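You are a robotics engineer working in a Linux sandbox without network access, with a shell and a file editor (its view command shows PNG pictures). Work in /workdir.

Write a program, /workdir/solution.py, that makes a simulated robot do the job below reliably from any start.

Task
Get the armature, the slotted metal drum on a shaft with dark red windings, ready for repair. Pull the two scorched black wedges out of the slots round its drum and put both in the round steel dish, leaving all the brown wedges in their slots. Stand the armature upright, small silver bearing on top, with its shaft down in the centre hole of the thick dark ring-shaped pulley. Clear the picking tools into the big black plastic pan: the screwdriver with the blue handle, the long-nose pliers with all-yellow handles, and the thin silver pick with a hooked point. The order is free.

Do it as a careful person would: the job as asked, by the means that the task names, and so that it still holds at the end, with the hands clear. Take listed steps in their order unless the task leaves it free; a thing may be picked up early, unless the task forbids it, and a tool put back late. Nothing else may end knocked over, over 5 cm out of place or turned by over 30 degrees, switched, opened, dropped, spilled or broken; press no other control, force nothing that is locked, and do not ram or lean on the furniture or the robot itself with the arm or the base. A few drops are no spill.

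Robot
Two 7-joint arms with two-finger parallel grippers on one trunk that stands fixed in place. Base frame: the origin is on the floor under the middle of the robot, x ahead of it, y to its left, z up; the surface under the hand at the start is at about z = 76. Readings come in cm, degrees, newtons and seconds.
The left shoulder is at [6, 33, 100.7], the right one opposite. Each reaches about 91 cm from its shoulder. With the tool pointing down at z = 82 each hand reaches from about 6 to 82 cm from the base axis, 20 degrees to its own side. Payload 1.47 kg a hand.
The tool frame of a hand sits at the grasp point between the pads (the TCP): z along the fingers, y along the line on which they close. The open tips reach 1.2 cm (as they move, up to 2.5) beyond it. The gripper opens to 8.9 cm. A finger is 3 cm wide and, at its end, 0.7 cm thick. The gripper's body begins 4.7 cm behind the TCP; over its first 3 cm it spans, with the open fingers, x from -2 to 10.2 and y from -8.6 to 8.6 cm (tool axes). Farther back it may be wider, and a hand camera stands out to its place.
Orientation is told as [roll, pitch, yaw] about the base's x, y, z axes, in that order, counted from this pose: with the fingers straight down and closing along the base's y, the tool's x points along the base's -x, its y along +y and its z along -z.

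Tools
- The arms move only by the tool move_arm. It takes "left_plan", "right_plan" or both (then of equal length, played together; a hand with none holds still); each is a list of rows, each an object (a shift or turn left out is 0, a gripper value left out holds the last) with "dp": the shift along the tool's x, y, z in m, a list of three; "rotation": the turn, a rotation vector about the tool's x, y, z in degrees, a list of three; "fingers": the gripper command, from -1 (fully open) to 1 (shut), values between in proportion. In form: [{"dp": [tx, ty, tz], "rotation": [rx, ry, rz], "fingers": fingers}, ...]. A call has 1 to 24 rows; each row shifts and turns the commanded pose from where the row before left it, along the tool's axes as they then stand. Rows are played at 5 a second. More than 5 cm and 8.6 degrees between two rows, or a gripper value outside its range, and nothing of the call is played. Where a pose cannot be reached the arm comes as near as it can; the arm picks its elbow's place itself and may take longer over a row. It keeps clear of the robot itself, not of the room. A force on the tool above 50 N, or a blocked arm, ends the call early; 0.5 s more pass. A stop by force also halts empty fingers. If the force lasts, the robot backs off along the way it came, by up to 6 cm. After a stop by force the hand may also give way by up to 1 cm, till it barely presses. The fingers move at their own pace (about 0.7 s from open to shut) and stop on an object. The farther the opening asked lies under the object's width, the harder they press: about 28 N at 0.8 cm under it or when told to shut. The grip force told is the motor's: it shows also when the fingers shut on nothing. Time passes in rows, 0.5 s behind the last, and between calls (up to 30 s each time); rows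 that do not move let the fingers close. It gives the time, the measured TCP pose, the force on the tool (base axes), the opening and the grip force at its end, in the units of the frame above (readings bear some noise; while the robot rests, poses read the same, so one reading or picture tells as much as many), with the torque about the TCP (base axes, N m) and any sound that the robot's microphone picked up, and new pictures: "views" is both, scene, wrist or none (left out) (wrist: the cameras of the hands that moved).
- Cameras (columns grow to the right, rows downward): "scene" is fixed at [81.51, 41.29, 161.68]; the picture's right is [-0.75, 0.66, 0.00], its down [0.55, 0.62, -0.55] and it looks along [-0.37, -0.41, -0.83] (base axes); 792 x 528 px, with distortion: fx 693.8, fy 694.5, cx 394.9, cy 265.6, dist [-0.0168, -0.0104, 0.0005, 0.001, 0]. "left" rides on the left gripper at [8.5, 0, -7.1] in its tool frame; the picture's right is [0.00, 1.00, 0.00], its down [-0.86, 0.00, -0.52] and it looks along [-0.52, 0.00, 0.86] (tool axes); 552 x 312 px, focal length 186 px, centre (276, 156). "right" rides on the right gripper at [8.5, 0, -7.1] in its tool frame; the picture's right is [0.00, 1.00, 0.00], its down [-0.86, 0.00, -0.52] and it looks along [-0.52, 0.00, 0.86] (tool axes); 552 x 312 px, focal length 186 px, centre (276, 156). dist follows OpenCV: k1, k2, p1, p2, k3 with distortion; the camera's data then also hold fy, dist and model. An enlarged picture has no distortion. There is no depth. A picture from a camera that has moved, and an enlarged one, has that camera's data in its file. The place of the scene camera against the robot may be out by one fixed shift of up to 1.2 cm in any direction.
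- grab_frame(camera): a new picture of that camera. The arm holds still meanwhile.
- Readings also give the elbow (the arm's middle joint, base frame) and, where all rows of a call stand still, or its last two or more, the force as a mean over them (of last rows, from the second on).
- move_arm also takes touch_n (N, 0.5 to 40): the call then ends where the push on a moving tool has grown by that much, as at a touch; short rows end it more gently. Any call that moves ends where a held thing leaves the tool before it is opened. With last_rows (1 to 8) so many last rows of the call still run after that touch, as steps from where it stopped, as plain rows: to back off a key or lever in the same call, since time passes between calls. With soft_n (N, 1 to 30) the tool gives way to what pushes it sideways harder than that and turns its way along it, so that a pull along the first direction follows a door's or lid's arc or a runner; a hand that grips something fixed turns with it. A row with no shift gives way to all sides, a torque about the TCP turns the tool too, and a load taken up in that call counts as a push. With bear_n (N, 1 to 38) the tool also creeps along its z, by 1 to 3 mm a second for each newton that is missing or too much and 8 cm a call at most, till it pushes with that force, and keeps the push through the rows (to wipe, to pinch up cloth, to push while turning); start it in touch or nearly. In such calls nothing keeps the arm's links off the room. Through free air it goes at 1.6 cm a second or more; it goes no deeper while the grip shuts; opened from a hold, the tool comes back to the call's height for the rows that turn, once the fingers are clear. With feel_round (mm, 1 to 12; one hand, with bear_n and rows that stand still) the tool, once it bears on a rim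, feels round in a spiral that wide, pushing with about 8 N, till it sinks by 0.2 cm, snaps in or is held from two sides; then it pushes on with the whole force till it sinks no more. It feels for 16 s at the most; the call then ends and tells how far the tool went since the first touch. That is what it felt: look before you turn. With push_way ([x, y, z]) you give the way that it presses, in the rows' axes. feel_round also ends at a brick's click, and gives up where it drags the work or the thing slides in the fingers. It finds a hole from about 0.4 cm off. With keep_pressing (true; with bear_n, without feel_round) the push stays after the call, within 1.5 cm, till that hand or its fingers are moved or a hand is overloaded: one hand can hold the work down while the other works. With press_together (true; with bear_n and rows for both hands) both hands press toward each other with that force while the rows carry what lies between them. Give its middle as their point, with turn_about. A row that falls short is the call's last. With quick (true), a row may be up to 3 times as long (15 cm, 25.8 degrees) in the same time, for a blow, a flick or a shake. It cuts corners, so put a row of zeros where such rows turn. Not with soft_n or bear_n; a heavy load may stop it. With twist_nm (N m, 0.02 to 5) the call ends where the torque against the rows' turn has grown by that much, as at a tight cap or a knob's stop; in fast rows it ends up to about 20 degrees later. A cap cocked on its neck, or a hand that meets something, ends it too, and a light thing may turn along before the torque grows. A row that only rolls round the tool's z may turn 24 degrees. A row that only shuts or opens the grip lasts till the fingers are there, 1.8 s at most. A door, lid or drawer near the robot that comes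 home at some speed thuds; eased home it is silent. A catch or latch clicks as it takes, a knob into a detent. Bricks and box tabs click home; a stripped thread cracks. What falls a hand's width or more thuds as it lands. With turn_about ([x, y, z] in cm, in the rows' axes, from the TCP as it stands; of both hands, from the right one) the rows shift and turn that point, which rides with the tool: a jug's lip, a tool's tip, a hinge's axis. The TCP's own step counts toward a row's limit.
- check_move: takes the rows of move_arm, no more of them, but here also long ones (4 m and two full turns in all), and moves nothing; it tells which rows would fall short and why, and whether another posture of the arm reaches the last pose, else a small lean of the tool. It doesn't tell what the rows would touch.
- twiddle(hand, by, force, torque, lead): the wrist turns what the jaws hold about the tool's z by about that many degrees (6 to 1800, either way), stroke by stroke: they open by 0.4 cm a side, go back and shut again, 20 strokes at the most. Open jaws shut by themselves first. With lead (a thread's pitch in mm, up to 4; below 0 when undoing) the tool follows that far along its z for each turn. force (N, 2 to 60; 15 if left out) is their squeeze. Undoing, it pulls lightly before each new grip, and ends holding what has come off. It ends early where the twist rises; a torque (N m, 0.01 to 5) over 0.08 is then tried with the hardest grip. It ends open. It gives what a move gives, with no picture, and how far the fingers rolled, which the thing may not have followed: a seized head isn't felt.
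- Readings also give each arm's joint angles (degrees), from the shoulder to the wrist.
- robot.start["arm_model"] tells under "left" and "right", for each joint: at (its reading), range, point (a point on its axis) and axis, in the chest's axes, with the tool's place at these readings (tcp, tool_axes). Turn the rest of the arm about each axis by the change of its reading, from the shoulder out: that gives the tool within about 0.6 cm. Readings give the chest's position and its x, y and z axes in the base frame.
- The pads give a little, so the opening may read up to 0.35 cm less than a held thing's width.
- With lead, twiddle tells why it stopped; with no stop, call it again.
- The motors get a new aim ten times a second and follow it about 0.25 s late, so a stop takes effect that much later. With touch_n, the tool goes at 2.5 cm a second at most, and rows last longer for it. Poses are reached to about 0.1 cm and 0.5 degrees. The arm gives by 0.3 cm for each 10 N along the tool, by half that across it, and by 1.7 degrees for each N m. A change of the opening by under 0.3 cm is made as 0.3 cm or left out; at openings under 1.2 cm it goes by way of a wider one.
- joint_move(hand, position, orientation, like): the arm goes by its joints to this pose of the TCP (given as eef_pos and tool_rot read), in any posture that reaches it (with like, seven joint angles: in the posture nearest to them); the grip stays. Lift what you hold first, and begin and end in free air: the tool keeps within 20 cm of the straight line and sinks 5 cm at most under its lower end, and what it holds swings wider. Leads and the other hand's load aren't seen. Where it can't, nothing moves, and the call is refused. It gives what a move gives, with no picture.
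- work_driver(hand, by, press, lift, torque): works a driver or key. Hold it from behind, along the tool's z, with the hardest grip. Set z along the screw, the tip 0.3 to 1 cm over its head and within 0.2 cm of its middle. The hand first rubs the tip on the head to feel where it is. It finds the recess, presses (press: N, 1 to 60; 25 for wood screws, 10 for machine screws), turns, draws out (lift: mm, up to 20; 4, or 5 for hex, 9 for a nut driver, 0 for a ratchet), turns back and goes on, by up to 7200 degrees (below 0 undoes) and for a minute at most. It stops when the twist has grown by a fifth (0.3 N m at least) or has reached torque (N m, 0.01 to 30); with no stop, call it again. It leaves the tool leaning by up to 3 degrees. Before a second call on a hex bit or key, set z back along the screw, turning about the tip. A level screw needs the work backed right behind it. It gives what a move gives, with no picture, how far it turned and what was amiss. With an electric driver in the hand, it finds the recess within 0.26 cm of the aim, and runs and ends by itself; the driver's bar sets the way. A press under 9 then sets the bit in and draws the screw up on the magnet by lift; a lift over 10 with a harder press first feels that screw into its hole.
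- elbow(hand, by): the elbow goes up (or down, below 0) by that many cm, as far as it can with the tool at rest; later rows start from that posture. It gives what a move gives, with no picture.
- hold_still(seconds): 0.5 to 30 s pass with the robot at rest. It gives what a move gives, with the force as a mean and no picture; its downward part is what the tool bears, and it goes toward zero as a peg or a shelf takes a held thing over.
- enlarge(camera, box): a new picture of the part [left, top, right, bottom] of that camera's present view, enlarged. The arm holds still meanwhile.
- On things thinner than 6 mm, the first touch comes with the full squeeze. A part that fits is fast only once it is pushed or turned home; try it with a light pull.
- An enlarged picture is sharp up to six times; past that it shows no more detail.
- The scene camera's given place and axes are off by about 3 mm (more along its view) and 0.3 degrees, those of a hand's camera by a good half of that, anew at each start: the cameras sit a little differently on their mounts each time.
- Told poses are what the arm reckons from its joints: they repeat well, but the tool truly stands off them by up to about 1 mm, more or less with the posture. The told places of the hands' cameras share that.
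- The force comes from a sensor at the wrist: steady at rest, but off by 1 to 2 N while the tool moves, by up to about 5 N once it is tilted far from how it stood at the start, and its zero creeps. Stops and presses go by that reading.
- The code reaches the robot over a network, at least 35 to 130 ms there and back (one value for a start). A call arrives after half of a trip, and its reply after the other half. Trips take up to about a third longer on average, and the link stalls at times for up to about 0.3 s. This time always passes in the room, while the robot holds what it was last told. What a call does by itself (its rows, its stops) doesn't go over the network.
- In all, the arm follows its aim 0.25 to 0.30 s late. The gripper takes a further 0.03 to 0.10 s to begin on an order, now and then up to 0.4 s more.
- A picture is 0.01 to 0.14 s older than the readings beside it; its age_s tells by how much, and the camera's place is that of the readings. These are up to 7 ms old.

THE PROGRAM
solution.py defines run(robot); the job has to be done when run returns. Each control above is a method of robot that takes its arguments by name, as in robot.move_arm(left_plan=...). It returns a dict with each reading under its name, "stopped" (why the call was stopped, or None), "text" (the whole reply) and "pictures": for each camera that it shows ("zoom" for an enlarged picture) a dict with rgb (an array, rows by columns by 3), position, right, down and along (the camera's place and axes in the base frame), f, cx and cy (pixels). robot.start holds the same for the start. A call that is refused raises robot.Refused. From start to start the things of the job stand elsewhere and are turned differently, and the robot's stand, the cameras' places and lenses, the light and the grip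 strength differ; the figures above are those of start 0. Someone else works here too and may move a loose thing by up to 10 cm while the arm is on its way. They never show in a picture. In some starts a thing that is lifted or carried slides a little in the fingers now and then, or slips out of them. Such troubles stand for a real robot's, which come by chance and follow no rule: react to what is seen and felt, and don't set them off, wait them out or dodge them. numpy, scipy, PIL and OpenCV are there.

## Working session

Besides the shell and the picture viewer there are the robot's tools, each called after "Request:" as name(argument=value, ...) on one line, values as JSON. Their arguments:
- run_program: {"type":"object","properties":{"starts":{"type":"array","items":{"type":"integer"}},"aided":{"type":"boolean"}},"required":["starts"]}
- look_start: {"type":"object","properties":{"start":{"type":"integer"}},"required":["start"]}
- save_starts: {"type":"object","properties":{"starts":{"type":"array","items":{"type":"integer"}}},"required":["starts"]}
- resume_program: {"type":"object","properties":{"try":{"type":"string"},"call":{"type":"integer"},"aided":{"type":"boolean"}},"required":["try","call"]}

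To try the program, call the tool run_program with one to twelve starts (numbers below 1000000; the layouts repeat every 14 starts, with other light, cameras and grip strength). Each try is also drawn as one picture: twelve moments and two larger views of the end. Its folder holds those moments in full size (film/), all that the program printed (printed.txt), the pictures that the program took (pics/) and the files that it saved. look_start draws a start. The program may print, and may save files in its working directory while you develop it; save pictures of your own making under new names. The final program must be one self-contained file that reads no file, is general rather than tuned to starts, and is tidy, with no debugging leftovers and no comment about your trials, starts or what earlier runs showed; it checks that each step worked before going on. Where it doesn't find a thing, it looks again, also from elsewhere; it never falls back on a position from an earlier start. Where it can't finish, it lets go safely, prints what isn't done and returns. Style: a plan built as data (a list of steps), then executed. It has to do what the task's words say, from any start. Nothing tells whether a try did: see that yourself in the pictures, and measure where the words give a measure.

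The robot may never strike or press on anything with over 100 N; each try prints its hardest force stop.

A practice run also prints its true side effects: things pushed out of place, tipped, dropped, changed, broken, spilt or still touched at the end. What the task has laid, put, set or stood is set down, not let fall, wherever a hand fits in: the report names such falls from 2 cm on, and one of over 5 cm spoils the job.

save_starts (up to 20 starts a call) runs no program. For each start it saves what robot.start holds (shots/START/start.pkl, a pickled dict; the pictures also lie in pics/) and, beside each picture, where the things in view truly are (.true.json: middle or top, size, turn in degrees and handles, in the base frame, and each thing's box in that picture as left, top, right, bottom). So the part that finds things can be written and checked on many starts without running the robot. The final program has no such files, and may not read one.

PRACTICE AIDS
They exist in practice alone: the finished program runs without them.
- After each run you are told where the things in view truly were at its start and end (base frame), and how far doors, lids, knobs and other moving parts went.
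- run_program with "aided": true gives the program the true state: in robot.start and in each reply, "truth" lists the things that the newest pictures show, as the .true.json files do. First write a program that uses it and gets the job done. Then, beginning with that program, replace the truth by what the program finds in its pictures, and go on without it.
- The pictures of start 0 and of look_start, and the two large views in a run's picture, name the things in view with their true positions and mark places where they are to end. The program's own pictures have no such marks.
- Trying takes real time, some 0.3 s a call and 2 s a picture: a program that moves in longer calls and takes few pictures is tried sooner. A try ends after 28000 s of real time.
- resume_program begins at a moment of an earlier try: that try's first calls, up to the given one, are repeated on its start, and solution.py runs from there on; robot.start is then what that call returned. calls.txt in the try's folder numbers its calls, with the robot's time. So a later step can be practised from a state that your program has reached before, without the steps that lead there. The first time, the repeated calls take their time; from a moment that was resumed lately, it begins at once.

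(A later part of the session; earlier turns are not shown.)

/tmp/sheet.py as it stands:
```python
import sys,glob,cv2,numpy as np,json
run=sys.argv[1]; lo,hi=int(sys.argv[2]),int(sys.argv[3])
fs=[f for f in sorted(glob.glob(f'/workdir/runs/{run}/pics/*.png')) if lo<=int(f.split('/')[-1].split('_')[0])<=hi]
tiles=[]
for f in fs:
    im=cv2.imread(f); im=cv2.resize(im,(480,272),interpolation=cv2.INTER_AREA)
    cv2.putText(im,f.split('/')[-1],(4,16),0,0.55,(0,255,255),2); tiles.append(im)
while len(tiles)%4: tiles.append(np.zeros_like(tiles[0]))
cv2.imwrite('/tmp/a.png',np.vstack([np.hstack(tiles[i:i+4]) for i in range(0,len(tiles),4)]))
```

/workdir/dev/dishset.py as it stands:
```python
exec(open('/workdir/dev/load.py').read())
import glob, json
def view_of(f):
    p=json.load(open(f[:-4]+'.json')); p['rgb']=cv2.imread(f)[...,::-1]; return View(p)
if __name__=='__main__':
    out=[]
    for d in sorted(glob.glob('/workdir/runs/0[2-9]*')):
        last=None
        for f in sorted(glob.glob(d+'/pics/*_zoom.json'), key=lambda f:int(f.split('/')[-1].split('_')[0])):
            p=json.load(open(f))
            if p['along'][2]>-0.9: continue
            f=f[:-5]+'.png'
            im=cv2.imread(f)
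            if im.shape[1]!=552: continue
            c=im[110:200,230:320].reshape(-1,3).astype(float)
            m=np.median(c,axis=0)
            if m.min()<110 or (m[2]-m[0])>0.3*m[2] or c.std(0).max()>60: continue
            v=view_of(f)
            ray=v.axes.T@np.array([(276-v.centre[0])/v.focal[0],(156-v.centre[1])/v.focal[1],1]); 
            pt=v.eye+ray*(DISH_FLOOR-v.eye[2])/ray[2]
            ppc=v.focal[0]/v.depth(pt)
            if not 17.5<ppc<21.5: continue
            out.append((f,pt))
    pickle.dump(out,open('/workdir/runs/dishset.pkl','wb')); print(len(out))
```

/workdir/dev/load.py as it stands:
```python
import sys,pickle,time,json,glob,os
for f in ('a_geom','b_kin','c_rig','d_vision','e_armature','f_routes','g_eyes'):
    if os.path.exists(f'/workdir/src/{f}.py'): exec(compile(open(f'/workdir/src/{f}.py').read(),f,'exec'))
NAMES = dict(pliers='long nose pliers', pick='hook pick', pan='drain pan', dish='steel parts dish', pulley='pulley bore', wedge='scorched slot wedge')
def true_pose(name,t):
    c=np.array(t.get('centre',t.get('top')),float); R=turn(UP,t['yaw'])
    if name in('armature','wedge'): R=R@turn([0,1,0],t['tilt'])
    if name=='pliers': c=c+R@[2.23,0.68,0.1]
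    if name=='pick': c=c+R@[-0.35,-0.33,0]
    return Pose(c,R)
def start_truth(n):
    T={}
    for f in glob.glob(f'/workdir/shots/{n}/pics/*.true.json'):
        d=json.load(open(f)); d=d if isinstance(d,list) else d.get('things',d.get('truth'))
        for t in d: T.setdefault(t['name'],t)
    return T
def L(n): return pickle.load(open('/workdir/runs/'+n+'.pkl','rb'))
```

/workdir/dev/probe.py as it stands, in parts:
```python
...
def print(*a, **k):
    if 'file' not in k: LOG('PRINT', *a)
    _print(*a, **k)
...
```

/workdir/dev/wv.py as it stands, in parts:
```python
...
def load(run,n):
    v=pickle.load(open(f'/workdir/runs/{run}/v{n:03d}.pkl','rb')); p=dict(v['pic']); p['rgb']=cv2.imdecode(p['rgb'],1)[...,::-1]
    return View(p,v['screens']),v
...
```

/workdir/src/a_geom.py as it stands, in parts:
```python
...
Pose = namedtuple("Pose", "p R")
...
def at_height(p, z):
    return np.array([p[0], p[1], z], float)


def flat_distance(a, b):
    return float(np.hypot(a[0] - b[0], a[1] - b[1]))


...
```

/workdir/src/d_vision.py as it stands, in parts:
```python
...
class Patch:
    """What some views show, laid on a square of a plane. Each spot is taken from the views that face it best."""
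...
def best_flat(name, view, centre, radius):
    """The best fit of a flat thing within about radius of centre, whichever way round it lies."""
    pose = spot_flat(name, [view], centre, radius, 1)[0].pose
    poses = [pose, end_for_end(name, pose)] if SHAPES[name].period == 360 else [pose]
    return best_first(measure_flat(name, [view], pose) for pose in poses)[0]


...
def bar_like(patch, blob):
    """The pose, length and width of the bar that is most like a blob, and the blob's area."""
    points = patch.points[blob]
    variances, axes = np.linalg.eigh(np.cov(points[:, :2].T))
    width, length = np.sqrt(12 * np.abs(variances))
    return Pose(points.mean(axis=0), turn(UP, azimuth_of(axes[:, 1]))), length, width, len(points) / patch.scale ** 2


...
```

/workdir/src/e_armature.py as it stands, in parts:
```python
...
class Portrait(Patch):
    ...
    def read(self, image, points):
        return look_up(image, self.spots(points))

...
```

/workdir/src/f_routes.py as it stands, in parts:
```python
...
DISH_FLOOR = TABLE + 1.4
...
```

```bash
cd /workdir; cat > /tmp/t.py <<'EOF'
__name__='x'
exec(open('/workdir/dev/dishset.py').read())
S=pickle.load(open('/workdir/runs/dishset.pkl','rb'))
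rows=[]; S2=[]
for f,pt in S:
    v=view_of(f)
    s=best_flat('dish',v,pt,4)
    if s.score<0.5: continue
    pt=at_height(s.pose.p,DISH_FLOOR); S2.append((f,pt))
    patch=Patch([v],Pose(pt,np.eye(3)),7.4,24)
    light=patch.maps['light']; floor=np.median(light[np.linalg.norm(patch.points-pt,axis=-1)<5.4])
    n,l,st,_=cv2.connectedComponentsWithStats((patch.maps['sooty']>0.3).astype(np.uint8))
    for k in range(1,n):
        b=l==k
        if b.sum()>20:
            pose,L,W,A=bar_like(patch,b)
            if flat_distance(pose.p,pt)<5.4:
                gap=cv2.distanceTransform((~b).astype(np.uint8),cv2.DIST_L2,3)/24
                loc=np.median(light[(gap>0.15)&(gap<0.5)])
                rows.append((f,flat_distance(pose.p,pt),L,W,A,np.percentile(light[b],15)-floor,np.percentile(light[b],15)-loc))
pickle.dump(S2,open('/workdir/runs/dishset2.pkl','wb'))
print(len(S2),len(rows))
good=[r for r in rows if 1.7<r[2]<2.3 and r[3]<0.6]
print(len(good))
for r in sorted(good,key=lambda r:-r[5])[:25]: print(r[0][14:],np.round(r[1:],2))
print('others')
for r in rows:
    if r not in good: print(r[0][14:],np.round(r[1:],2))
EOF
time python3 /tmp/t.py
```

```text
302 562
332
048_start223/pics/706_zoom.png [ 2.62  1.96  0.13  0.26 -0.45 -0.63]
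048_start223/pics/309_zoom.png [ 2.61  1.98  0.13  0.25 -0.45 -0.63]
048_start223/pics/325_zoom.png [ 2.62  1.97  0.13  0.25 -0.45 -0.63]
048_start223/pics/323_zoom.png [ 2.61  1.98  0.13  0.25 -0.46 -0.64]
048_start223/pics/708_zoom.png [ 2.62  1.98  0.13  0.25 -0.46 -0.64]
048_start223/pics/311_zoom.png [ 2.61  1.95  0.13  0.25 -0.46 -0.64]
048_start223/pics/704_zoom.png [ 2.61  1.97  0.13  0.25 -0.46 -0.64]
048_start223/pics/321_zoom.png [ 2.6   1.94  0.13  0.25 -0.46 -0.64]
048_start223/pics/319_zoom.png [ 2.61  1.97  0.13  0.26 -0.46 -0.64]
048_start223/pics/307_zoom.png [ 2.61  1.97  0.13  0.25 -0.46 -0.64]
048_start223/pics/205_zoom.png [ 2.52  1.96  0.13  0.25 -0.47 -0.64]
048_start223/pics/203_zoom.png [ 2.52  1.96  0.13  0.26 -0.48 -0.65]
038_start215/pics/206_zoom.png [ 2.41  1.99  0.14  0.27 -0.55 -0.71]
038_start215/pics/320_zoom.png [ 2.52  1.99  0.14  0.28 -0.56 -0.73]
029_start206/pics/326_zoom.png [ 2.45  2.    0.13  0.26 -0.57 -0.71]
029_start206/pics/203_zoom.png [ 2.41  1.99  0.14  0.27 -0.58 -0.73]
037_start209/pics/203_zoom.png [ 2.29  1.95  0.14  0.27 -0.66 -0.81]
026_start109/pics/192_zoom.png [ 2.55  1.98  0.14  0.28 -0.69 -0.84]
026_start109/pics/283_zoom.png [ 2.57  1.98  0.14  0.27 -0.69 -0.86]
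037_start209/pics/300_zoom.png [ 2.28  1.99  0.14  0.28 -0.71 -0.87]
048_start221/pics/308_zoom.png [ 2.53  2.    0.15  0.3  -0.76 -1.02]
048_start221/pics/207_zoom.png [ 2.5   1.98  0.14  0.28 -0.8  -1.01]
025_start103/pics/300_zoom.png [ 2.4   2.04  0.13  0.26 -0.82 -0.88]
024_start103/pics/359_zoom.png [ 2.41  2.02  0.13  0.26 -0.85 -0.9 ]
024_start103/pics/269_zoom.png [ 2.4   2.05  0.14  0.27 -0.87 -0.96]
others
020_start62/pics/146_zoom.png [ 4.14 15.57  5.79  3.02 -1.49 -1.01]
020_start62/pics/208_zoom.png [ 2.41 19.26  7.52  4.89 -1.4  -1.03]
020_start62/pics/227_zoom.png [ 4.14 15.56  5.72  2.74 -1.48 -0.99]
020_start62/pics/247_zoom.png [ 4.11 15.62  5.68  2.72 -1.48 -1.01]
020_start62/pics/270_zoom.png [ 4.24 15.36  5.5   2.75 -1.46 -0.98]
020_start62/pics/289_zoom.png [ 4.32 15.15  5.5   2.77 -1.48 -0.98]
020_start62/pics/309_zoom.png [ 2.48 19.1   7.6   4.66 -1.4  -1.02]
020_start62/pics/329_zoom.png [ 4.26 15.37  5.5   2.67 -1.46 -0.96]
020_start77/pics/145_zoom.png [ 5.15 12.95  3.88  2.66 -1.63 -0.91]
020_start77/pics/175_zoom.png [ 2.2  19.65  7.53  4.61 -1.58 -0.93]
020_start77/pics/203_zoom.png [ 5.17 13.09  3.98  2.78 -1.64 -0.94]
020_start77/pics/233_zoom.png [ 2.22 19.61  7.52  4.55 -1.58 -0.94]
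020_start77/pics/260_zoom.png [ 5.2  12.91  3.76  2.59 -1.62 -0.91]
020_start77/pics/283_zoom.png [ 2.27 19.57  7.39  4.7  -1.57 -0.95]
020_start77/pics/312_zoom.png [ 2.15 19.7   7.51  4.66 -1.56 -0.94]
020_start77/pics/338_zoom.png [ 2.13 19.56  7.72  4.55 -1.57 -0.95]
020_start77/pics/359_zoom.png [ 4.72 14.48  4.98  2.99 -1.63 -0.95]
020_start85/pics/169_zoom.png [ 5.3  12.7   4.08  2.87 -1.39 -1.01]
020_start85/pics/195_zoom.png [ 5.   13.18  4.46  2.85 -1.4  -1.08]
020_start85/pics/222_zoom.png [ 5.   13.28  4.46  2.84 -1.39 -1.08]
020_start85/pics/277_zoom.png [ 4.98 13.33  4.52  2.89 -1.41 -1.09]
024_start100/pics/145_zoom.png [ 2.15 19.76  7.45  4.69 -1.43 -0.96]
024_start100/pics/202_zoom.png [ 5.25 12.15  3.6   2.29 -1.52 -0.97]
024_start100/pics/303_zoom.png [ 2.5  19.41  6.91  4.94 -1.36 -0.94]
024_start101/pics/146_zoom.png [ 5.04 13.21  3.81  2.06 -1.56 -0.92]
024_start101/pics/203_zoom.png [ 5.07 13.11  3.75  2.09 -1.53 -0.91]
024_start101/pics/320_zoom.png [ 4.96 13.37  3.97  2.23 -1.52 -0.9 ]
024_start103/pics/269_zoom.png [ 5.35 12.1   4.34  3.32 -1.57 -0.89]
024_start103/pics/359_zoom.png [ 5.24 12.52  4.39  3.08 -1.54 -0.9 ]
025_start103/pics/148_zoom.png [ 5.25 12.61  4.49  3.   -1.52 -0.89]
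025_start103/pics/300_zoom.png [ 5.37 11.91  4.29  3.22 -1.54 -0.87]
025_start104/pics/151_zoom.png [ 5.27 12.43  3.48  1.94 -1.44 -0.89]
025_start104/pics/209_zoom.png [ 5.09 12.97  3.78  2.02 -1.42 -0.91]
025_start104/pics/335_zoom.png [ 4.63 14.89  5.17  2.31 -1.42 -0.95]
025_start105/pics/154_zoom.png [ 5.22 12.78  3.94  2.89 -1.59 -0.87]
025_start106/pics/154_zoom.png [ 0.39  0.55  0.14  0.07 -0.28 -0.27]
025_start106/pics/154_zoom.png [ 0.77  0.77  0.28  0.2  -0.27 -0.27]
025_start106/pics/212_zoom.png [ 0.37  0.65  0.14  0.08 -0.27 -0.25]
025_start106/pics/212_zoom.png [ 0.63  0.58  0.17  0.09 -0.27 -0.29]
025_start106/pics/334_zoom.png [ 0.25  0.43  0.1   0.04 -0.25 -0.31]
025_start106/pics/334_zoom.png [ 0.57  0.46  0.16  0.07 -0.25 -0.31]
025_start107/pics/149_zoom.png [ 5.32 12.38  3.81  2.67 -1.52 -0.84]
025_start107/pics/207_zoom.png [ 5.35 12.19  3.6   2.51 -1.52 -0.84]
026_start108/pics/145_zoom.png [ 5.25 12.29  4.23  3.06 -1.6  -0.97]
026_start108/pics/203_zoom.png [ 5.22 12.56  4.19  2.71 -1.57 -0.94]
026_start108/pics/334_zoom.png [ 5.29 12.41  4.17  2.9  -1.57 -0.94]
026_start109/pics/283_zoom.png [ 5.39 11.31  3.86  3.29 -1.41 -0.86]
026_start110/pics/148_zoom.png [ 5.37 11.66  3.88  2.75 -1.32 -0.94]
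026_start110/pics/302_zoom.png [ 5.31 12.06  3.97  2.61 -1.33 -0.97]
026_start112/pics/153_zoom.png [ 0.13  0.45  0.1   0.04 -0.28 -0.31]
026_start112/pics/153_zoom.png [ 0.92  0.79  0.31  0.24 -0.28 -0.28]
026_start113/pics/146_zoom.png [ 5.28 12.03  4.16  3.03 -1.29 -0.96]
027_start112/pics/152_zoom.png [ 1.03  1.82  0.78  0.86 -1.41 -1.29]
027_start112/pics/152_zoom.png [ 0.89  0.8   0.26  0.2  -0.29 -0.26]
027_start112/pics/210_zoom.png [ 1.51  1.68  1.41  1.7  -1.58 -1.47]
027_start112/pics/210_zoom.png [ 0.73  0.82  0.26  0.21 -0.28 -0.26]
027_start112/pics/300_zoom.png [ 1.38  1.66  1.29  1.66 -1.56 -1.4 ]
027_start112/pics/300_zoom.png [ 0.88  0.75  0.28  0.2  -0.29 -0.28]
027_start114/pics/152_zoom.png [ 2.52 19.08  7.82  4.31 -1.47 -0.96]
027_start114/pics/208_zoom.png [ 2.43 19.18  7.84  4.32 -1.46 -0.95]
027_start114/pics/208_zoom.png [ 1.65  1.97  0.95  1.22 -1.62 -1.63]
027_start114/pics/303_zoom.png [ 5.21 12.35  3.56  2.18 -1.52 -0.96]
027_start114/pics/303_zoom.png [ 1.63  1.96  0.95  1.22 -1.63 -1.65]
027_start115/pics/150_zoom.png [ 2.12 19.49  8.    4.4  -1.46 -0.95]
027_start115/pics/206_zoom.png [ 4.22 15.55  5.57  2.69 -1.51 -0.95]
027_start115/pics/309_zoom.png [ 4.93 13.46  4.09  2.42 -1.53 -0.93]
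027_start116/pics/205_zoom.png [ 2.39  1.99  1.06  1.37 -1.67 -1.76]
027_start116/pics/303_zoom.png [ 2.38  1.98  1.05  1.35 -1.66 -1.72]
027_start117/pics/149_zoom.png [ 4.98 13.28  5.15  3.87 -1.5  -0.93]
027_start117/pics/203_zoom.png [ 5.26 12.    4.33  3.69 -1.52 -0.81]
027_start117/pics/298_zoom.png [ 5.02 12.99  4.83  4.37 -1.48 -0.88]
027_start118/pics/149_zoom.png [ 5.15 12.62  3.81  2.17 -1.59 -0.98]
027_start118/pics/205_zoom.png [ 3.26 18.58  6.37  5.9  -1.4  -0.87]
027_start118/pics/304_zoom.png [ 5.16 12.67  3.72  2.06 -1.58 -0.98]
027_start120/pics/153_zoom.png [ 0.28  0.4   0.1   0.04 -0.27 -0.3 ]
027_start120/pics/153_zoom.png [ 0.82  0.82  0.28  0.23 -0.28 -0.26]
027_start120/pics/211_zoom.png [ 0.23  0.41  0.1   0.04 -0.27 -0.29]
027_start120/pics/211_zoom.png [ 0.74  0.64  0.21  0.13 -0.27 -0.27]
027_start120/pics/303_zoom.png [ 0.25  0.42  0.12  0.05 -0.27 -0.31]
027_start120/pics/303_zoom.png [ 0.71  0.58  0.23  0.12 -0.26 -0.28]
028_start121/pics/151_zoom.png [ 1.81 19.92  8.37  5.2  -1.51 -0.97]
028_start121/pics/179_zoom.png [ 1.78 19.92  8.4   5.09 -1.51 -0.97]
028_start121/pics/207_zoom.png [ 2.26 19.8   7.31  4.86 -1.51 -0.97]
028_start121/pics/234_zoom.png [ 5.33 12.23  3.62  2.44 -1.6  -0.9 ]
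028_start121/pics/257_zoom.png [ 5.26 12.69  3.88  2.47 -1.59 -0.91]
028_start121/pics/384_zoom.png [ 5.4  12.04  3.59  2.65 -1.59 -0.88]
028_start121/pics/402_zoom.png [ 4.54 15.11  5.34  2.82 -1.58 -0.96]
028_start121/pics/405_zoom.png [ 5.4  12.03  3.52  2.51 -1.6  -0.87]
028_start121/pics/423_zoom.png [ 1.8  19.85  8.41  4.98 -1.5  -0.94]
028_start121/pics/443_zoom.png [ 1.76 19.87  8.53  4.88 -1.51 -0.94]
028_start121/pics/454_zoom.png [ 5.33 12.28  3.73  2.54 -1.59 -0.9 ]
028_start121/pics/456_zoom.png [ 2.27 19.39  8.09  5.66 -1.47 -0.94]
028_start121/pics/474_zoom.png [ 4.59 14.93  5.28  2.89 -1.58 -0.96]
028_start121/pics/513_zoom.png [ 5.21 12.78  3.93  2.59 -1.6  -0.92]
028_start122/pics/147_zoom.png [ 4.86 13.89  5.23  3.43 -1.48 -1.04]
028_start122/pics/207_zoom.png [ 4.78 14.05  5.21  3.24 -1.48 -1.04]
028_start122/pics/294_zoom.png [ 4.86 13.74  5.2   3.4  -1.49 -1.05]
028_start122/pics/296_zoom.png [ 4.88 13.65  5.12  3.38 -1.49 -1.04]
028_start124/pics/149_zoom.png [ 5.01 13.26  4.6   2.94 -1.34 -1.05]
028_start124/pics/176_zoom.png [ 4.98 13.26  4.62  3.02 -1.37 -1.06]
028_start124/pics/199_zoom.png [ 5.   13.36  4.65  2.99 -1.36 -1.06]
028_start124/pics/224_zoom.png [ 5.05 12.9   4.34  3.02 -1.37 -1.01]
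028_start124/pics/249_zoom.png [ 4.98 13.28  4.58  2.99 -1.37 -1.06]
028_start124/pics/531_zoom.png [ 5.01 13.31  4.6   3.06 -1.35 -1.05]
028_start124/pics/560_zoom.png [ 5.08 12.96  4.38  2.86 -1.36 -1.03]
028_start124/pics/571_zoom.png [ 5.09 12.95  4.32  2.85 -1.35 -1.02]
028_start124/pics/573_zoom.png [ 5.06 13.05  4.35  2.84 -1.36 -1.03]
028_start124/pics/575_zoom.png [ 5.07 13.03  4.35  2.83 -1.36 -1.03]
029_start200/pics/176_zoom.png [ 2.52 18.95  7.93  4.55 -1.49 -0.93]
029_start200/pics/221_zoom.png [ 2.68 18.8   7.57  4.65 -1.46 -0.93]
029_start200/pics/317_zoom.png [ 2.61 18.83  7.86  4.33 -1.49 -0.94]
029_start201/pics/146_zoom.png [ 5.17 12.92  4.43  3.42 -1.58 -0.92]
029_start201/pics/200_zoom.png [ 5.28 12.4   4.17  3.37 -1.58 -0.89]
029_start201/pics/226_zoom.png [ 5.05 13.45  4.58  3.06 -1.56 -0.97]
029_start201/pics/252_zoom.png [ 5.05 13.27  4.46  3.06 -1.55 -0.95]
029_start201/pics/346_zoom.png [ 5.08 13.22  4.5   3.15 -1.56 -0.96]
029_start202/pics/149_zoom.png [ 5.17 12.71  3.89  2.07 -1.44 -0.89]
029_start202/pics/205_zoom.png [ 5.29 12.58  3.82  2.08 -1.45 -0.88]
029_start202/pics/299_zoom.png [ 5.22 12.63  3.78  1.97 -1.41 -0.89]
029_start204/pics/152_zoom.png [ 5.06 14.25  6.36  9.88 -1.16 -0.63]
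029_start204/pics/152_zoom.png [ 1.56  1.68  0.55  0.72 -1.38 -1.14]
029_start204/pics/152_zoom.png [ 0.29  0.39  0.12  0.04 -0.29 -0.32]
029_start204/pics/152_zoom.png [ 0.77  0.86  0.27  0.23 -0.3  -0.27]
029_start204/pics/212_zoom.png [ 5.15 14.1   6.42 11.52 -1.15 -0.66]
029_start204/pics/212_zoom.png [ 1.55  1.68  0.56  0.77 -1.42 -1.19]
029_start204/pics/212_zoom.png [ 0.27  0.33  0.12  0.04 -0.28 -0.34]
029_start204/pics/212_zoom.png [ 0.63  0.59  0.17  0.09 -0.26 -0.27]
029_start204/pics/303_zoom.png [ 1.42  1.69  0.53  0.75 -1.39 -1.16]
029_start204/pics/303_zoom.png [ 0.18  0.52  0.12  0.05 -0.29 -0.3 ]
029_start204/pics/303_zoom.png [ 0.84  0.66  0.25  0.16 -0.28 -0.28]
029_start205/pics/147_zoom.png [ 5.3  11.78  3.5   2.69 -1.52 -0.82]
029_start205/pics/203_zoom.png [ 2.34 18.93  8.53  5.8  -1.46 -1.  ]
029_start205/pics/300_zoom.png [ 2.14 19.2   8.54  5.73 -1.44 -1.  ]
036_start125/pics/212_zoom.png [ 5.12 12.74  5.04  3.9  -1.42 -0.91]
036_start125/pics/323_zoom.png [ 5.2  12.28  4.91  4.15 -1.41 -0.87]
036_start125/pics/332_zoom.png [ 5.22 12.2   4.89  4.   -1.41 -0.88]
036_start125/pics/334_zoom.png [ 5.24 12.17  4.85  4.02 -1.41 -0.87]
036_start126/pics/147_zoom.png [ 2.46 19.12  7.3   4.52 -1.37 -0.92]
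036_start126/pics/174_zoom.png [ 2.5  19.06  7.43  4.36 -1.38 -0.93]
036_start126/pics/195_zoom.png [ 2.49 18.97  7.39  4.36 -1.34 -0.91]
036_start126/pics/220_zoom.png [ 2.38 19.22  7.27  4.69 -1.37 -0.92]
036_start126/pics/245_zoom.png [ 2.55 18.9   7.35  4.38 -1.35 -0.92]
036_start126/pics/267_zoom.png [ 2.47 19.01  7.42  4.35 -1.33 -0.91]
036_start126/pics/485_zoom.png [ 2.5  19.03  7.36  4.51 -1.37 -0.92]
036_start126/pics/504_zoom.png [ 2.55 19.09  7.34  4.58 -1.38 -0.93]
036_start126/pics/526_zoom.png [ 2.48 19.1   7.34  4.59 -1.33 -0.91]
036_start126/pics/545_zoom.png [ 2.61 18.97  7.31  4.33 -1.38 -0.92]
036_start126/pics/568_zoom.png [ 2.6  19.03  7.26  4.56 -1.37 -0.93]
036_start126/pics/586_zoom.png [ 2.62 18.94  7.33  4.34 -1.35 -0.91]
036_start126/pics/611_zoom.png [ 2.45 19.02  7.39  4.46 -1.36 -0.92]
036_start126/pics/756_zoom.png [ 2.47 19.08  7.38  4.43 -1.37 -0.93]
036_start126/pics/758_zoom.png [ 2.43 19.13  7.39  4.43 -1.38 -0.93]
036_start126/pics/776_zoom.png [ 2.56 19.03  7.26  4.49 -1.37 -0.92]
036_start126/pics/801_zoom.png [ 2.56 18.99  7.37  4.36 -1.36 -0.9 ]
036_start126/pics/826_zoom.png [ 4.99 13.22  4.17  2.19 -1.51 -1.04]
036_start126/pics/853_zoom.png [ 2.44 19.3   7.27  4.64 -1.37 -0.92]
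036_start127/pics/147_zoom.png [ 4.98 13.33  4.5   2.91 -1.41 -1.09]
036_start127/pics/171_zoom.png [ 4.99 13.3   4.46  2.89 -1.39 -1.08]
036_start127/pics/197_zoom.png [ 5.03 13.21  4.5   2.95 -1.4  -1.09]
036_start127/pics/252_zoom.png [ 5.04 13.25  4.46  2.92 -1.38 -1.08]
036_start128/pics/171_zoom.png [ 5.1  13.11  3.99  2.3  -1.58 -1.01]
036_start128/pics/235_zoom.png [ 4.98 13.15  4.03  2.39 -1.56 -1.01]
036_start128/pics/255_zoom.png [ 5.03 12.97  3.89  2.37 -1.54 -1.  ]
036_start128/pics/276_zoom.png [ 5.01 13.04  4.01  2.34 -1.58 -1.02]
036_start128/pics/297_zoom.png [ 2.36 19.41  7.5   4.74 -1.46 -1.01]
036_start128/pics/318_zoom.png [ 5.12 13.14  3.95  2.34 -1.59 -1.  ]
036_start128/pics/322_zoom.png [ 2.63 19.09  7.05  5.17 -1.44 -1.  ]
036_start128/pics/342_zoom.png [ 2.47 19.38  7.32  4.87 -1.47 -1.02]
036_start128/pics/363_zoom.png [ 2.69 19.02  7.03  5.14 -1.43 -0.98]
036_start128/pics/376_zoom.png [ 2.36 19.67  7.32  5.06 -1.46 -1.  ]
036_start128/pics/396_zoom.png [ 2.5  19.22  7.13  5.   -1.44 -1.  ]
036_start128/pics/417_zoom.png [ 5.34 12.34  3.53  2.51 -1.61 -1.01]
036_start128/pics/421_zoom.png [ 5.32 12.4   3.56  2.4  -1.6  -1.  ]
036_start128/pics/442_zoom.png [ 5.1  12.95  3.86  2.19 -1.56 -1.  ]
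036_start128/pics/462_zoom.png [ 2.36 19.48  7.3   4.78 -1.46 -1.01]
036_start128/pics/466_zoom.png [ 2.22 19.74  7.31  4.89 -1.46 -1.01]
036_start128/pics/487_zoom.png [ 2.44 19.29  7.19  4.98 -1.44 -1.01]
036_start128/pics/507_zoom.png [ 2.3  19.54  7.48  4.91 -1.47 -0.98]
036_start129/pics/148_zoom.png [ 2.54 19.34  7.44  4.89 -1.41 -0.95]
036_start129/pics/173_zoom.png [ 5.07 13.44  3.98  2.11 -1.51 -0.92]
036_start129/pics/198_zoom.png [ 0.92  0.81  0.3   0.2  -0.28 -0.25]
036_start129/pics/252_zoom.png [ 5.13 12.69  3.63  2.12 -1.46 -0.87]
036_start129/pics/283_zoom.png [ 4.62 14.45  5.2   2.88 -1.52 -0.88]
036_start129/pics/285_zoom.png [ 4.61 14.5   5.19  2.94 -1.51 -0.86]
037_start207/pics/334_zoom.png [ 5.15 12.33  4.71  4.   -1.38 -0.88]
037_start208/pics/147_zoom.png [ 5.12 12.88  4.19  2.6  -1.36 -1.05]
037_start208/pics/204_zoom.png [ 5.08 13.01  4.32  2.57 -1.35 -1.06]
037_start208/pics/298_zoom.png [ 5.21 12.97  4.27  2.65 -1.34 -1.06]
037_start210/pics/153_zoom.png [ 0.86  0.77  0.28  0.19 -0.27 -0.25]
037_start210/pics/211_zoom.png [ 0.78  0.72  0.23  0.16 -0.29 -0.28]
037_start210/pics/301_zoom.png [ 0.84  0.79  0.19  0.14 -0.29 -0.26]
037_start211/pics/149_zoom.png [ 4.96 13.1   4.54  3.06 -1.34 -1.05]
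037_start211/pics/207_zoom.png [ 4.93 13.08  4.5   2.94 -1.33 -1.05]
037_start211/pics/300_zoom.png [ 5.11 12.99  4.39  3.13 -1.35 -1.04]
037_start212/pics/206_zoom.png [ 5.32 12.26  3.58  2.05 -1.47 -0.91]
037_start213/pics/148_zoom.png [ 2.2  19.29  8.03  4.3  -1.39 -0.89]
037_start213/pics/206_zoom.png [ 2.15 19.54  7.86  4.24 -1.38 -0.89]
037_start213/pics/309_zoom.png [ 5.23 12.47  3.38  2.19 -1.42 -0.83]
038_start216/pics/148_zoom.png [ 3.01 18.79  6.87  5.49 -1.39 -0.93]
038_start216/pics/204_zoom.png [ 3.14 18.49  6.69  5.3  -1.37 -0.92]
038_start216/pics/298_zoom.png [ 3.13 18.51  6.7   5.23 -1.36 -0.92]
038_start217/pics/333_zoom.png [ 0.25  0.55  0.13  0.07 -0.26 -0.28]
038_start217/pics/333_zoom.png [ 0.57  0.55  0.12  0.06 -0.24 -0.27]
038_start218/pics/153_zoom.png [ 0.27  0.66  0.13  0.07 -0.31 -0.27]
038_start218/pics/153_zoom.png [ 0.87  0.81  0.27  0.22 -0.28 -0.26]
038_start218/pics/211_zoom.png [ 1.42  2.13  0.82  0.81 -1.47 -1.3 ]
038_start218/pics/211_zoom.png [ 0.57  0.6   0.17  0.1  -0.28 -0.27]
038_start218/pics/303_zoom.png [ 0.31  0.65  0.13  0.08 -0.3  -0.26]
038_start218/pics/303_zoom.png [ 0.7   0.63  0.21  0.13 -0.28 -0.28]
038_start219/pics/147_zoom.png [ 1.81 19.23  9.29  5.31 -1.59 -0.98]
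038_start219/pics/204_zoom.png [ 5.04 13.43  4.17  2.7  -1.69 -0.97]
038_start219/pics/302_zoom.png [ 2.47 19.25  7.48  4.9  -1.59 -1.  ]
038_start220/pics/147_zoom.png [ 5.2  12.58  4.51  3.5  -1.54 -0.94]
038_start220/pics/206_zoom.png [ 5.15 12.7   4.46  3.34 -1.55 -0.94]
038_start220/pics/413_zoom.png [ 5.23 12.46  4.3   3.08 -1.55 -0.95]
048_start222/pics/204_zoom.png [ 5.3  12.04  4.07  2.53 -1.4  -0.99]
048_start222/pics/302_zoom.png [ 5.32 11.86  3.98  2.6  -1.39 -0.98]
048_start224/pics/155_zoom.png [ 0.96  1.74  0.69  0.86 -1.28 -1.17]
048_start224/pics/155_zoom.png [ 0.87  0.75  0.28  0.21 -0.28 -0.27]
048_start224/pics/155_zoom.png [ 4.91 15.97  4.79 12.21 -1.12 -0.67]
048_start224/pics/213_zoom.png [ 0.98  1.75  0.68  0.84 -1.28 -1.18]
048_start224/pics/213_zoom.png [ 0.85  0.72  0.28  0.2  -0.28 -0.28]
048_start224/pics/312_zoom.png [ 0.96  1.74  0.69  0.88 -1.28 -1.19]
048_start224/pics/312_zoom.png [ 0.83  0.7   0.25  0.18 -0.27 -0.28]
048_start226/pics/180_zoom.png [ 2.36 19.44  7.7   4.02 -1.42 -0.9 ]
048_start226/pics/287_zoom.png [ 5.26 12.39  3.55  2.04 -1.48 -0.94]
048_start226/pics/400_zoom.png [ 5.18 13.03  3.93  2.1  -1.45 -0.92]
048_start227/pics/148_zoom.png [ 5.29 12.29  3.34  2.14 -1.48 -0.89]
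048_start227/pics/206_zoom.png [ 2.3  19.5   7.52  4.39 -1.42 -0.89]
048_start227/pics/312_zoom.png [ 2.13 19.82  7.4   4.42 -1.41 -0.89]
real	0m24.568s
user	0m24.462s
sys	0m0.859s
```

View /workdir/runs/048_start226/film.png

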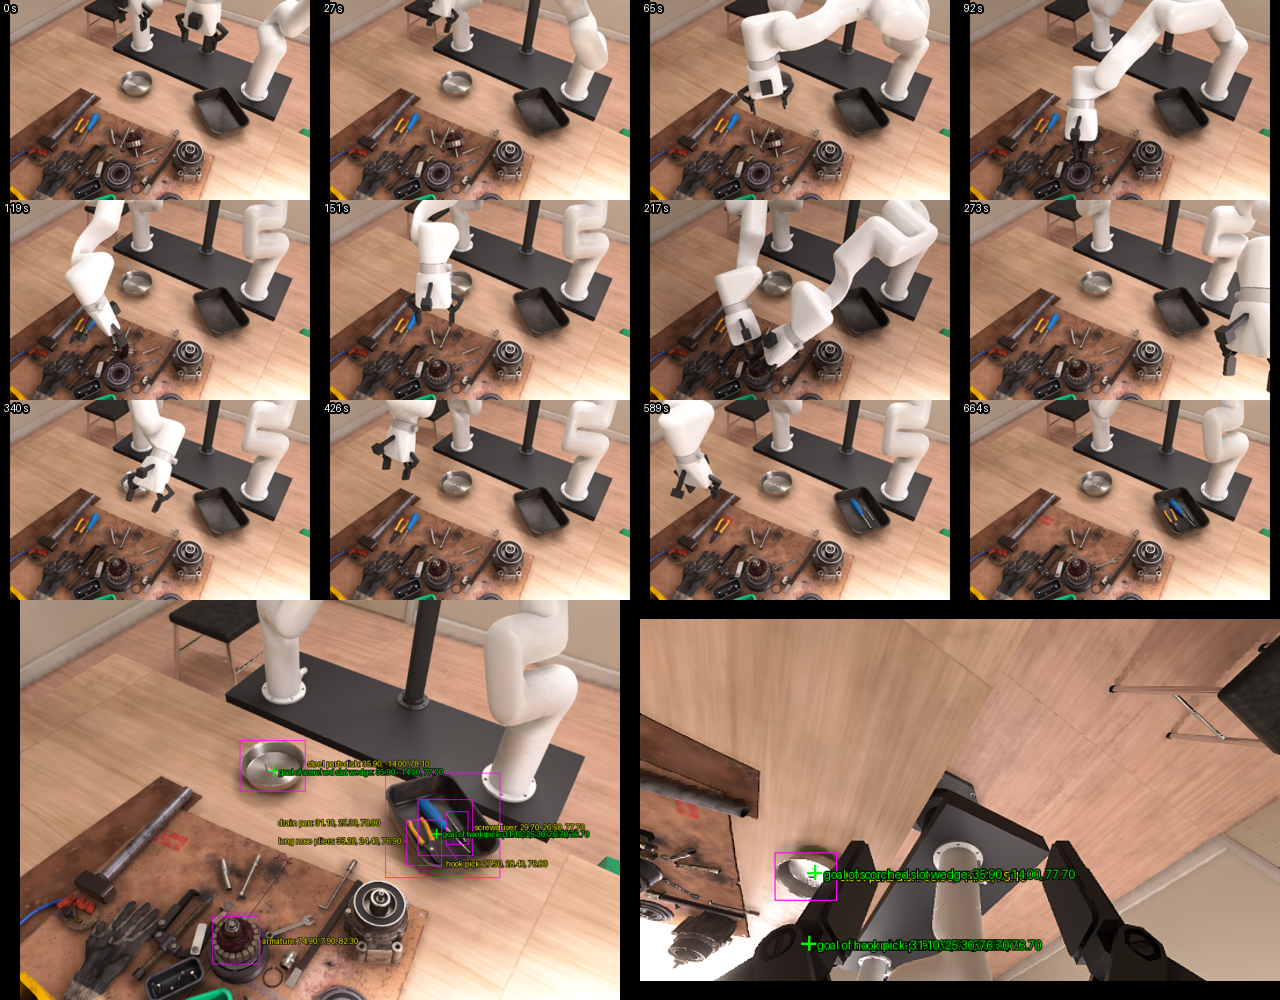

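```bash
cd /workdir; sed -n 20,125p runs/048_start226/calls.txt | awk '{printf "%s:%s:%s ", $1,$2,substr($4,1,5)}'; echo; ls runs/048_start226/pics/*.png | head -40 | xargs -n1 basename | tr '\n' ' '
```

```text
20:35.7:move_ 21:35.7:enlar 22:37.1:grab_ 23:37.2:enlar 24:38.4:enlar 25:39.6:enlar 26:43.2:joint 27:44.8:move_ 28:44.9:enlar 29:48.3:joint 30:49.1:move_ 31:52.8:joint 32:54.4:move_ 33:54.5:enlar 34:54.7:enlar 35:56.8:joint 36:57.6:move_ 37:57.6:enlar 38:59.0:joint 39:59.9:move_ 40:59.9:enlar 41:64.2:joint 42:65.0:move_ 43:70.3:move_ 44:70.4:enlar 45:71.8:move_ 46:72.9:hold_ 47:77.3:move_ 48:78.7:move_ 49:80.1:move_ 50:81.2:hold_ 51:86.7:move_ 52:89.2:move_ 53:89.3:grab_ 54:89.4:enlar 55:91.0:move_ 56:92.4:move_ 57:94.0:move_ 58:95.0:move_ 59:97.3:joint 60:98.2:move_ 61:99.8:move_ 62:99.8:enlar 63:101.1:grab_ 64:101.2:enlar 65:104.1:joint 66:105.7:move_ 67:105.7:enlar 68:105.9:enlar 69:108.5:joint 70:109.4:move_ 71:112.4:joint 72:114.0:move_ 73:119.5:move_ 74:119.5:enlar 75:120.9:move_ 76:122.0:hold_ 77:126.4:move_ 78:127.8:move_ 79:129.2:move_ 80:130.2:hold_ 81:135.8:move_ 82:135.8:grab_ 83:135.9:enlar 84:137.8:move_ 85:141.9:move_ 86:143.1:move_ 87:144.7:move_ 88:146.1:move_ 89:147.4:joint 90:148.2:move_ 91:148.3:enlar 92:149.5:enlar 93:149.6:enlar 94:150.8:enlar 95:153.7:joint 96:154.5:move_ 97:154.6:enlar 98:154.7:enlar 99:159.5:joint 100:160.3:move_ 101:164.9:joint 102:165.8:move_ 103:165.8:grab_ 104:169.0:joint 105:169.8:move_ 106:169.9:grab_ 107:174.2:joint 108:175.1:move_ 109:175.1:grab_ 110:177.1:joint 111:177.9:move_ 112:180.0:joint 113:180.8:move_ 114:180.9:grab_ 115:183.5:joint 116:184.3:move_ 117:184.4:enlar 118:187.3:joint 119:188.1:move_ 120:192.7:move_ 121:195.3:joint 122:196.1:move_ 123:197.5:move_ 124:200.5:move_ 125:205.9:move_ 
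000_left.png 000_right.png 000_scene.png 009_left.png 012_left.png 016_right.png 022_right.png 026_zoom.png 027_right.png 028_zoom.png 029_zoom.png 030_zoom.png 034_zoom.png 041_zoom.png 042_zoom.png 045_zoom.png 049_zoom.png 055_zoom.png 066_left.png 067_zoom.png 077_zoom.png 078_left.png 079_zoom.png 083_zoom.png 084_zoom.png 092_zoom.png 102_right.png 103_zoom.png 112_zoom.png 113_zoom.png 114_zoom.png 115_zoom.png 119_zoom.png 120_zoom.png 126_left.png 130_left.png 133_right.png 139_right.png 142_zoom.png 154_zoom.png 
```

```bash
cd /workdir; python3 /tmp/sheet.py 048_start226 49 113
```

```text
(no output)
```

View /tmp/a.png

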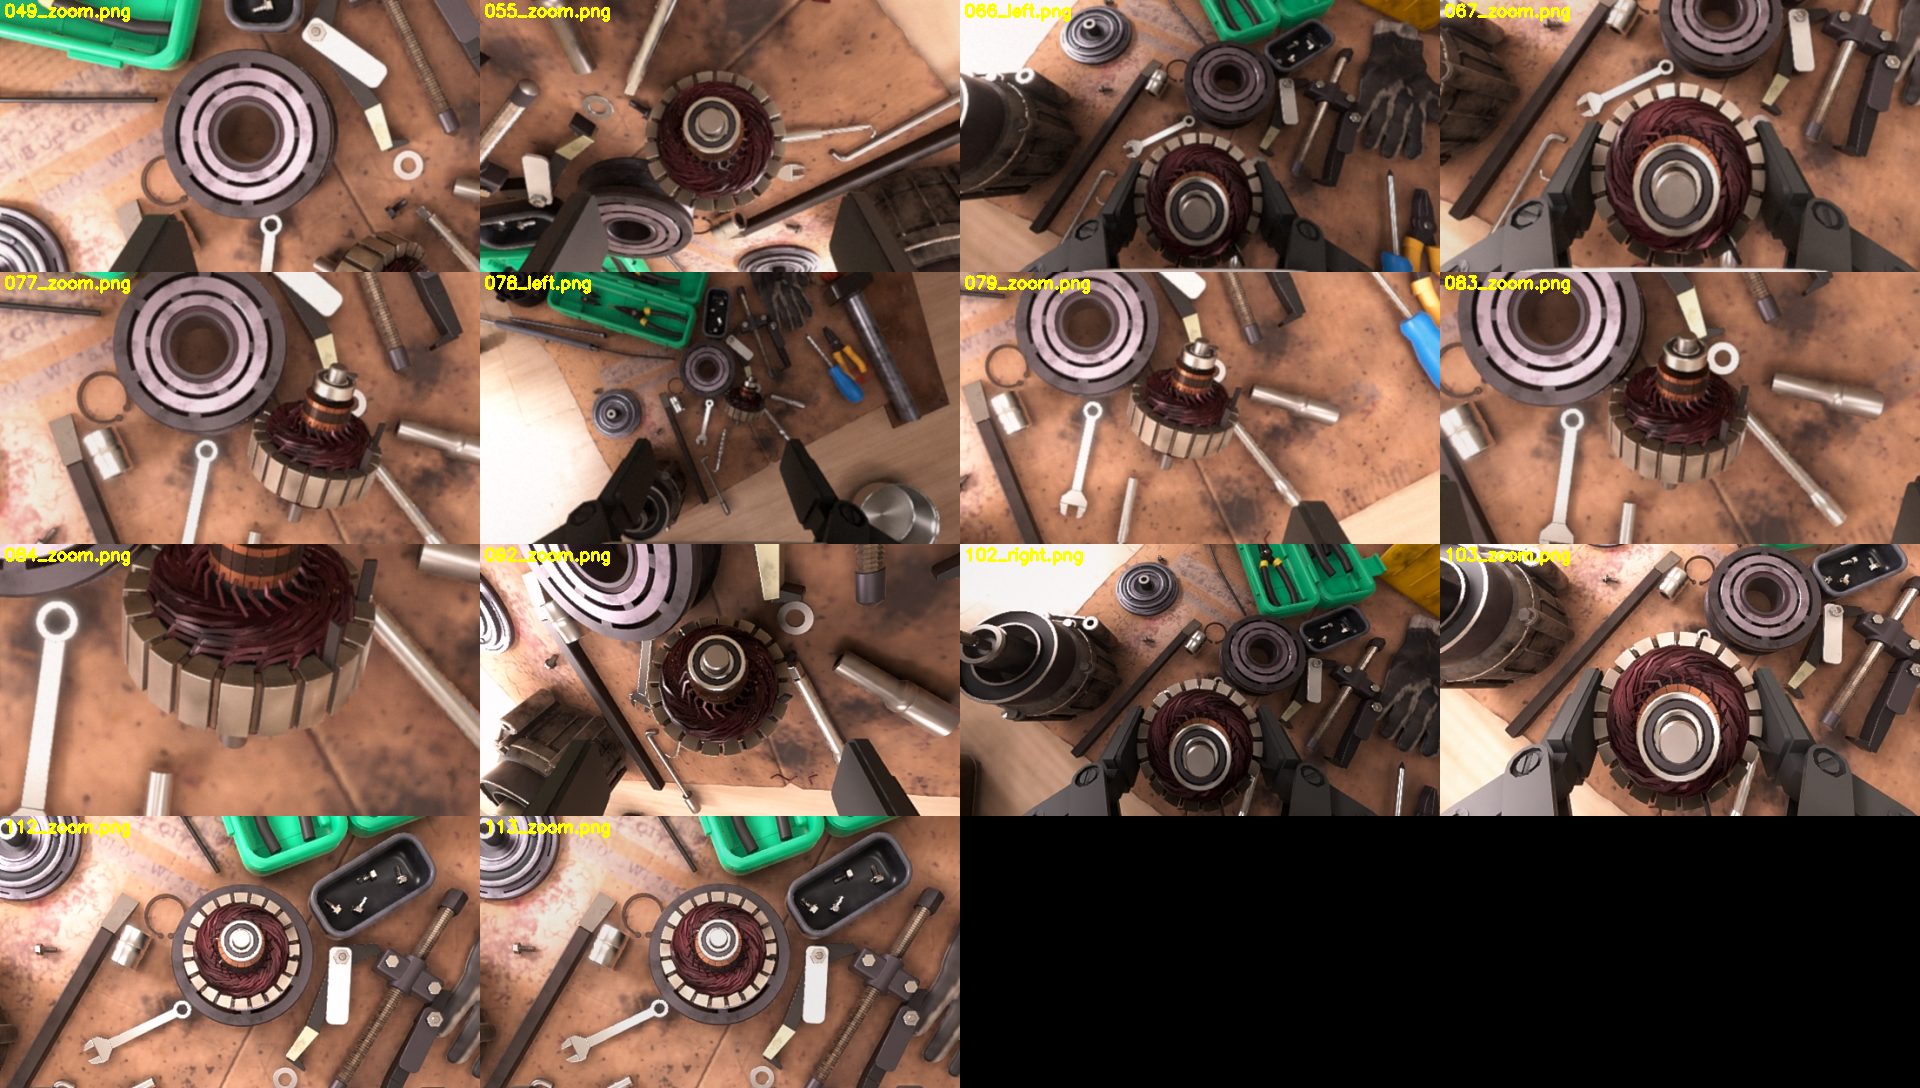

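```bash
cd /workdir; ls runs/048_start225/pics/*.png | xargs -n1 basename | sort -n | head -90 | tr '\n' ' '; python3 /tmp/sheet.py 048_start225 28 118; sed -n 40,100p runs/048_start225/calls.txt | awk '{printf "%s:%s:%s ", $1,$2,substr($4,1,5)}'
```

```text
000_left.png 000_right.png 000_scene.png 009_left.png 012_left.png 016_right.png 022_right.png 026_zoom.png 027_right.png 028_zoom.png 029_zoom.png 030_zoom.png 034_zoom.png 041_zoom.png 042_zoom.png 045_zoom.png 049_zoom.png 054_zoom.png 071_zoom.png 072_left.png 073_zoom.png 077_zoom.png 078_zoom.png 086_zoom.png 096_right.png 097_zoom.png 106_zoom.png 107_zoom.png 109_zoom.png 110_zoom.png 113_zoom.png 114_zoom.png 120_left.png 124_left.png 127_right.png 133_right.png 136_zoom.png 148_zoom.png 149_zoom.png 159_right.png 176_zoom.png 177_zoom.png 181_zoom.png 182_zoom.png 185_zoom.png 186_zoom.png 193_zoom.png 194_zoom.png 197_zoom.png 198_zoom.png 201_zoom.png 202_zoom.png 206_zoom.png 207_zoom.png 208_zoom.png 209_zoom.png 210_zoom.png 211_zoom.png 215_zoom.png 230_zoom.png 231_zoom.png 237_zoom.png 238_zoom.png 243_zoom.png 244_zoom.png 248_zoom.png 249_zoom.png 252_zoom.png 253_zoom.png 256_zoom.png 257_zoom.png 258_zoom.png 259_zoom.png 260_zoom.png 265_zoom.png 278_zoom.png 279_zoom.png 284_zoom.png 285_zoom.png 291_zoom.png 292_zoom.png 296_zoom.png 297_zoom.png 300_zoom.png 301_zoom.png 304_zoom.png 305_zoom.png 306_zoom.png 307_zoom.png 308_zoom.png 40:58.4:enlar 41:62.4:joint 42:63.1:move_ 43:68.5:move_ 44:68.6:enlar 45:70.0:move_ 46:71.1:hold_ 47:75.5:move_ 48:77.2:move_ 49:78.4:move_ 50:79.5:hold_ 51:85.2:move_ 52:86.4:move_ 53:88.0:move_ 54:89.2:move_ 55:91.1:joint 56:91.9:move_ 57:93.5:move_ 58:93.6:enlar 59:94.9:grab_ 60:94.9:enlar 61:97.2:joint 62:98.0:move_ 63:98.2:enlar 64:98.3:enlar 65:101.0:joint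 66:101.8:move_ 67:104.1:joint 68:104.9:move_ 69:110.5:move_ 70:110.5:enlar 71:111.8:move_ 72:112.9:hold_ 73:117.3:move_ 74:119.0:move_ 75:120.4:move_ 76:121.4:hold_ 77:126.2:move_ 78:126.3:grab_ 79:126.4:enlar 80:128.3:move_ 81:132.5:move_ 82:133.7:move_ 83:135.4:move_ 84:137.4:move_ 85:139.3:joint 86:140.2:move_ 87:140.2:enlar 88:141.6:enlar 89:141.7:enlar 90:142.9:enlar 91:145.8:joint 92:146.6:move_ 93:146.7:enlar 94:146.8:enlar 95:151.2:joint 96:152.0:move_ 97:156.2:joint 98:157.0:move_ 99:157.1:grab_ 100:160.6:joint 
```

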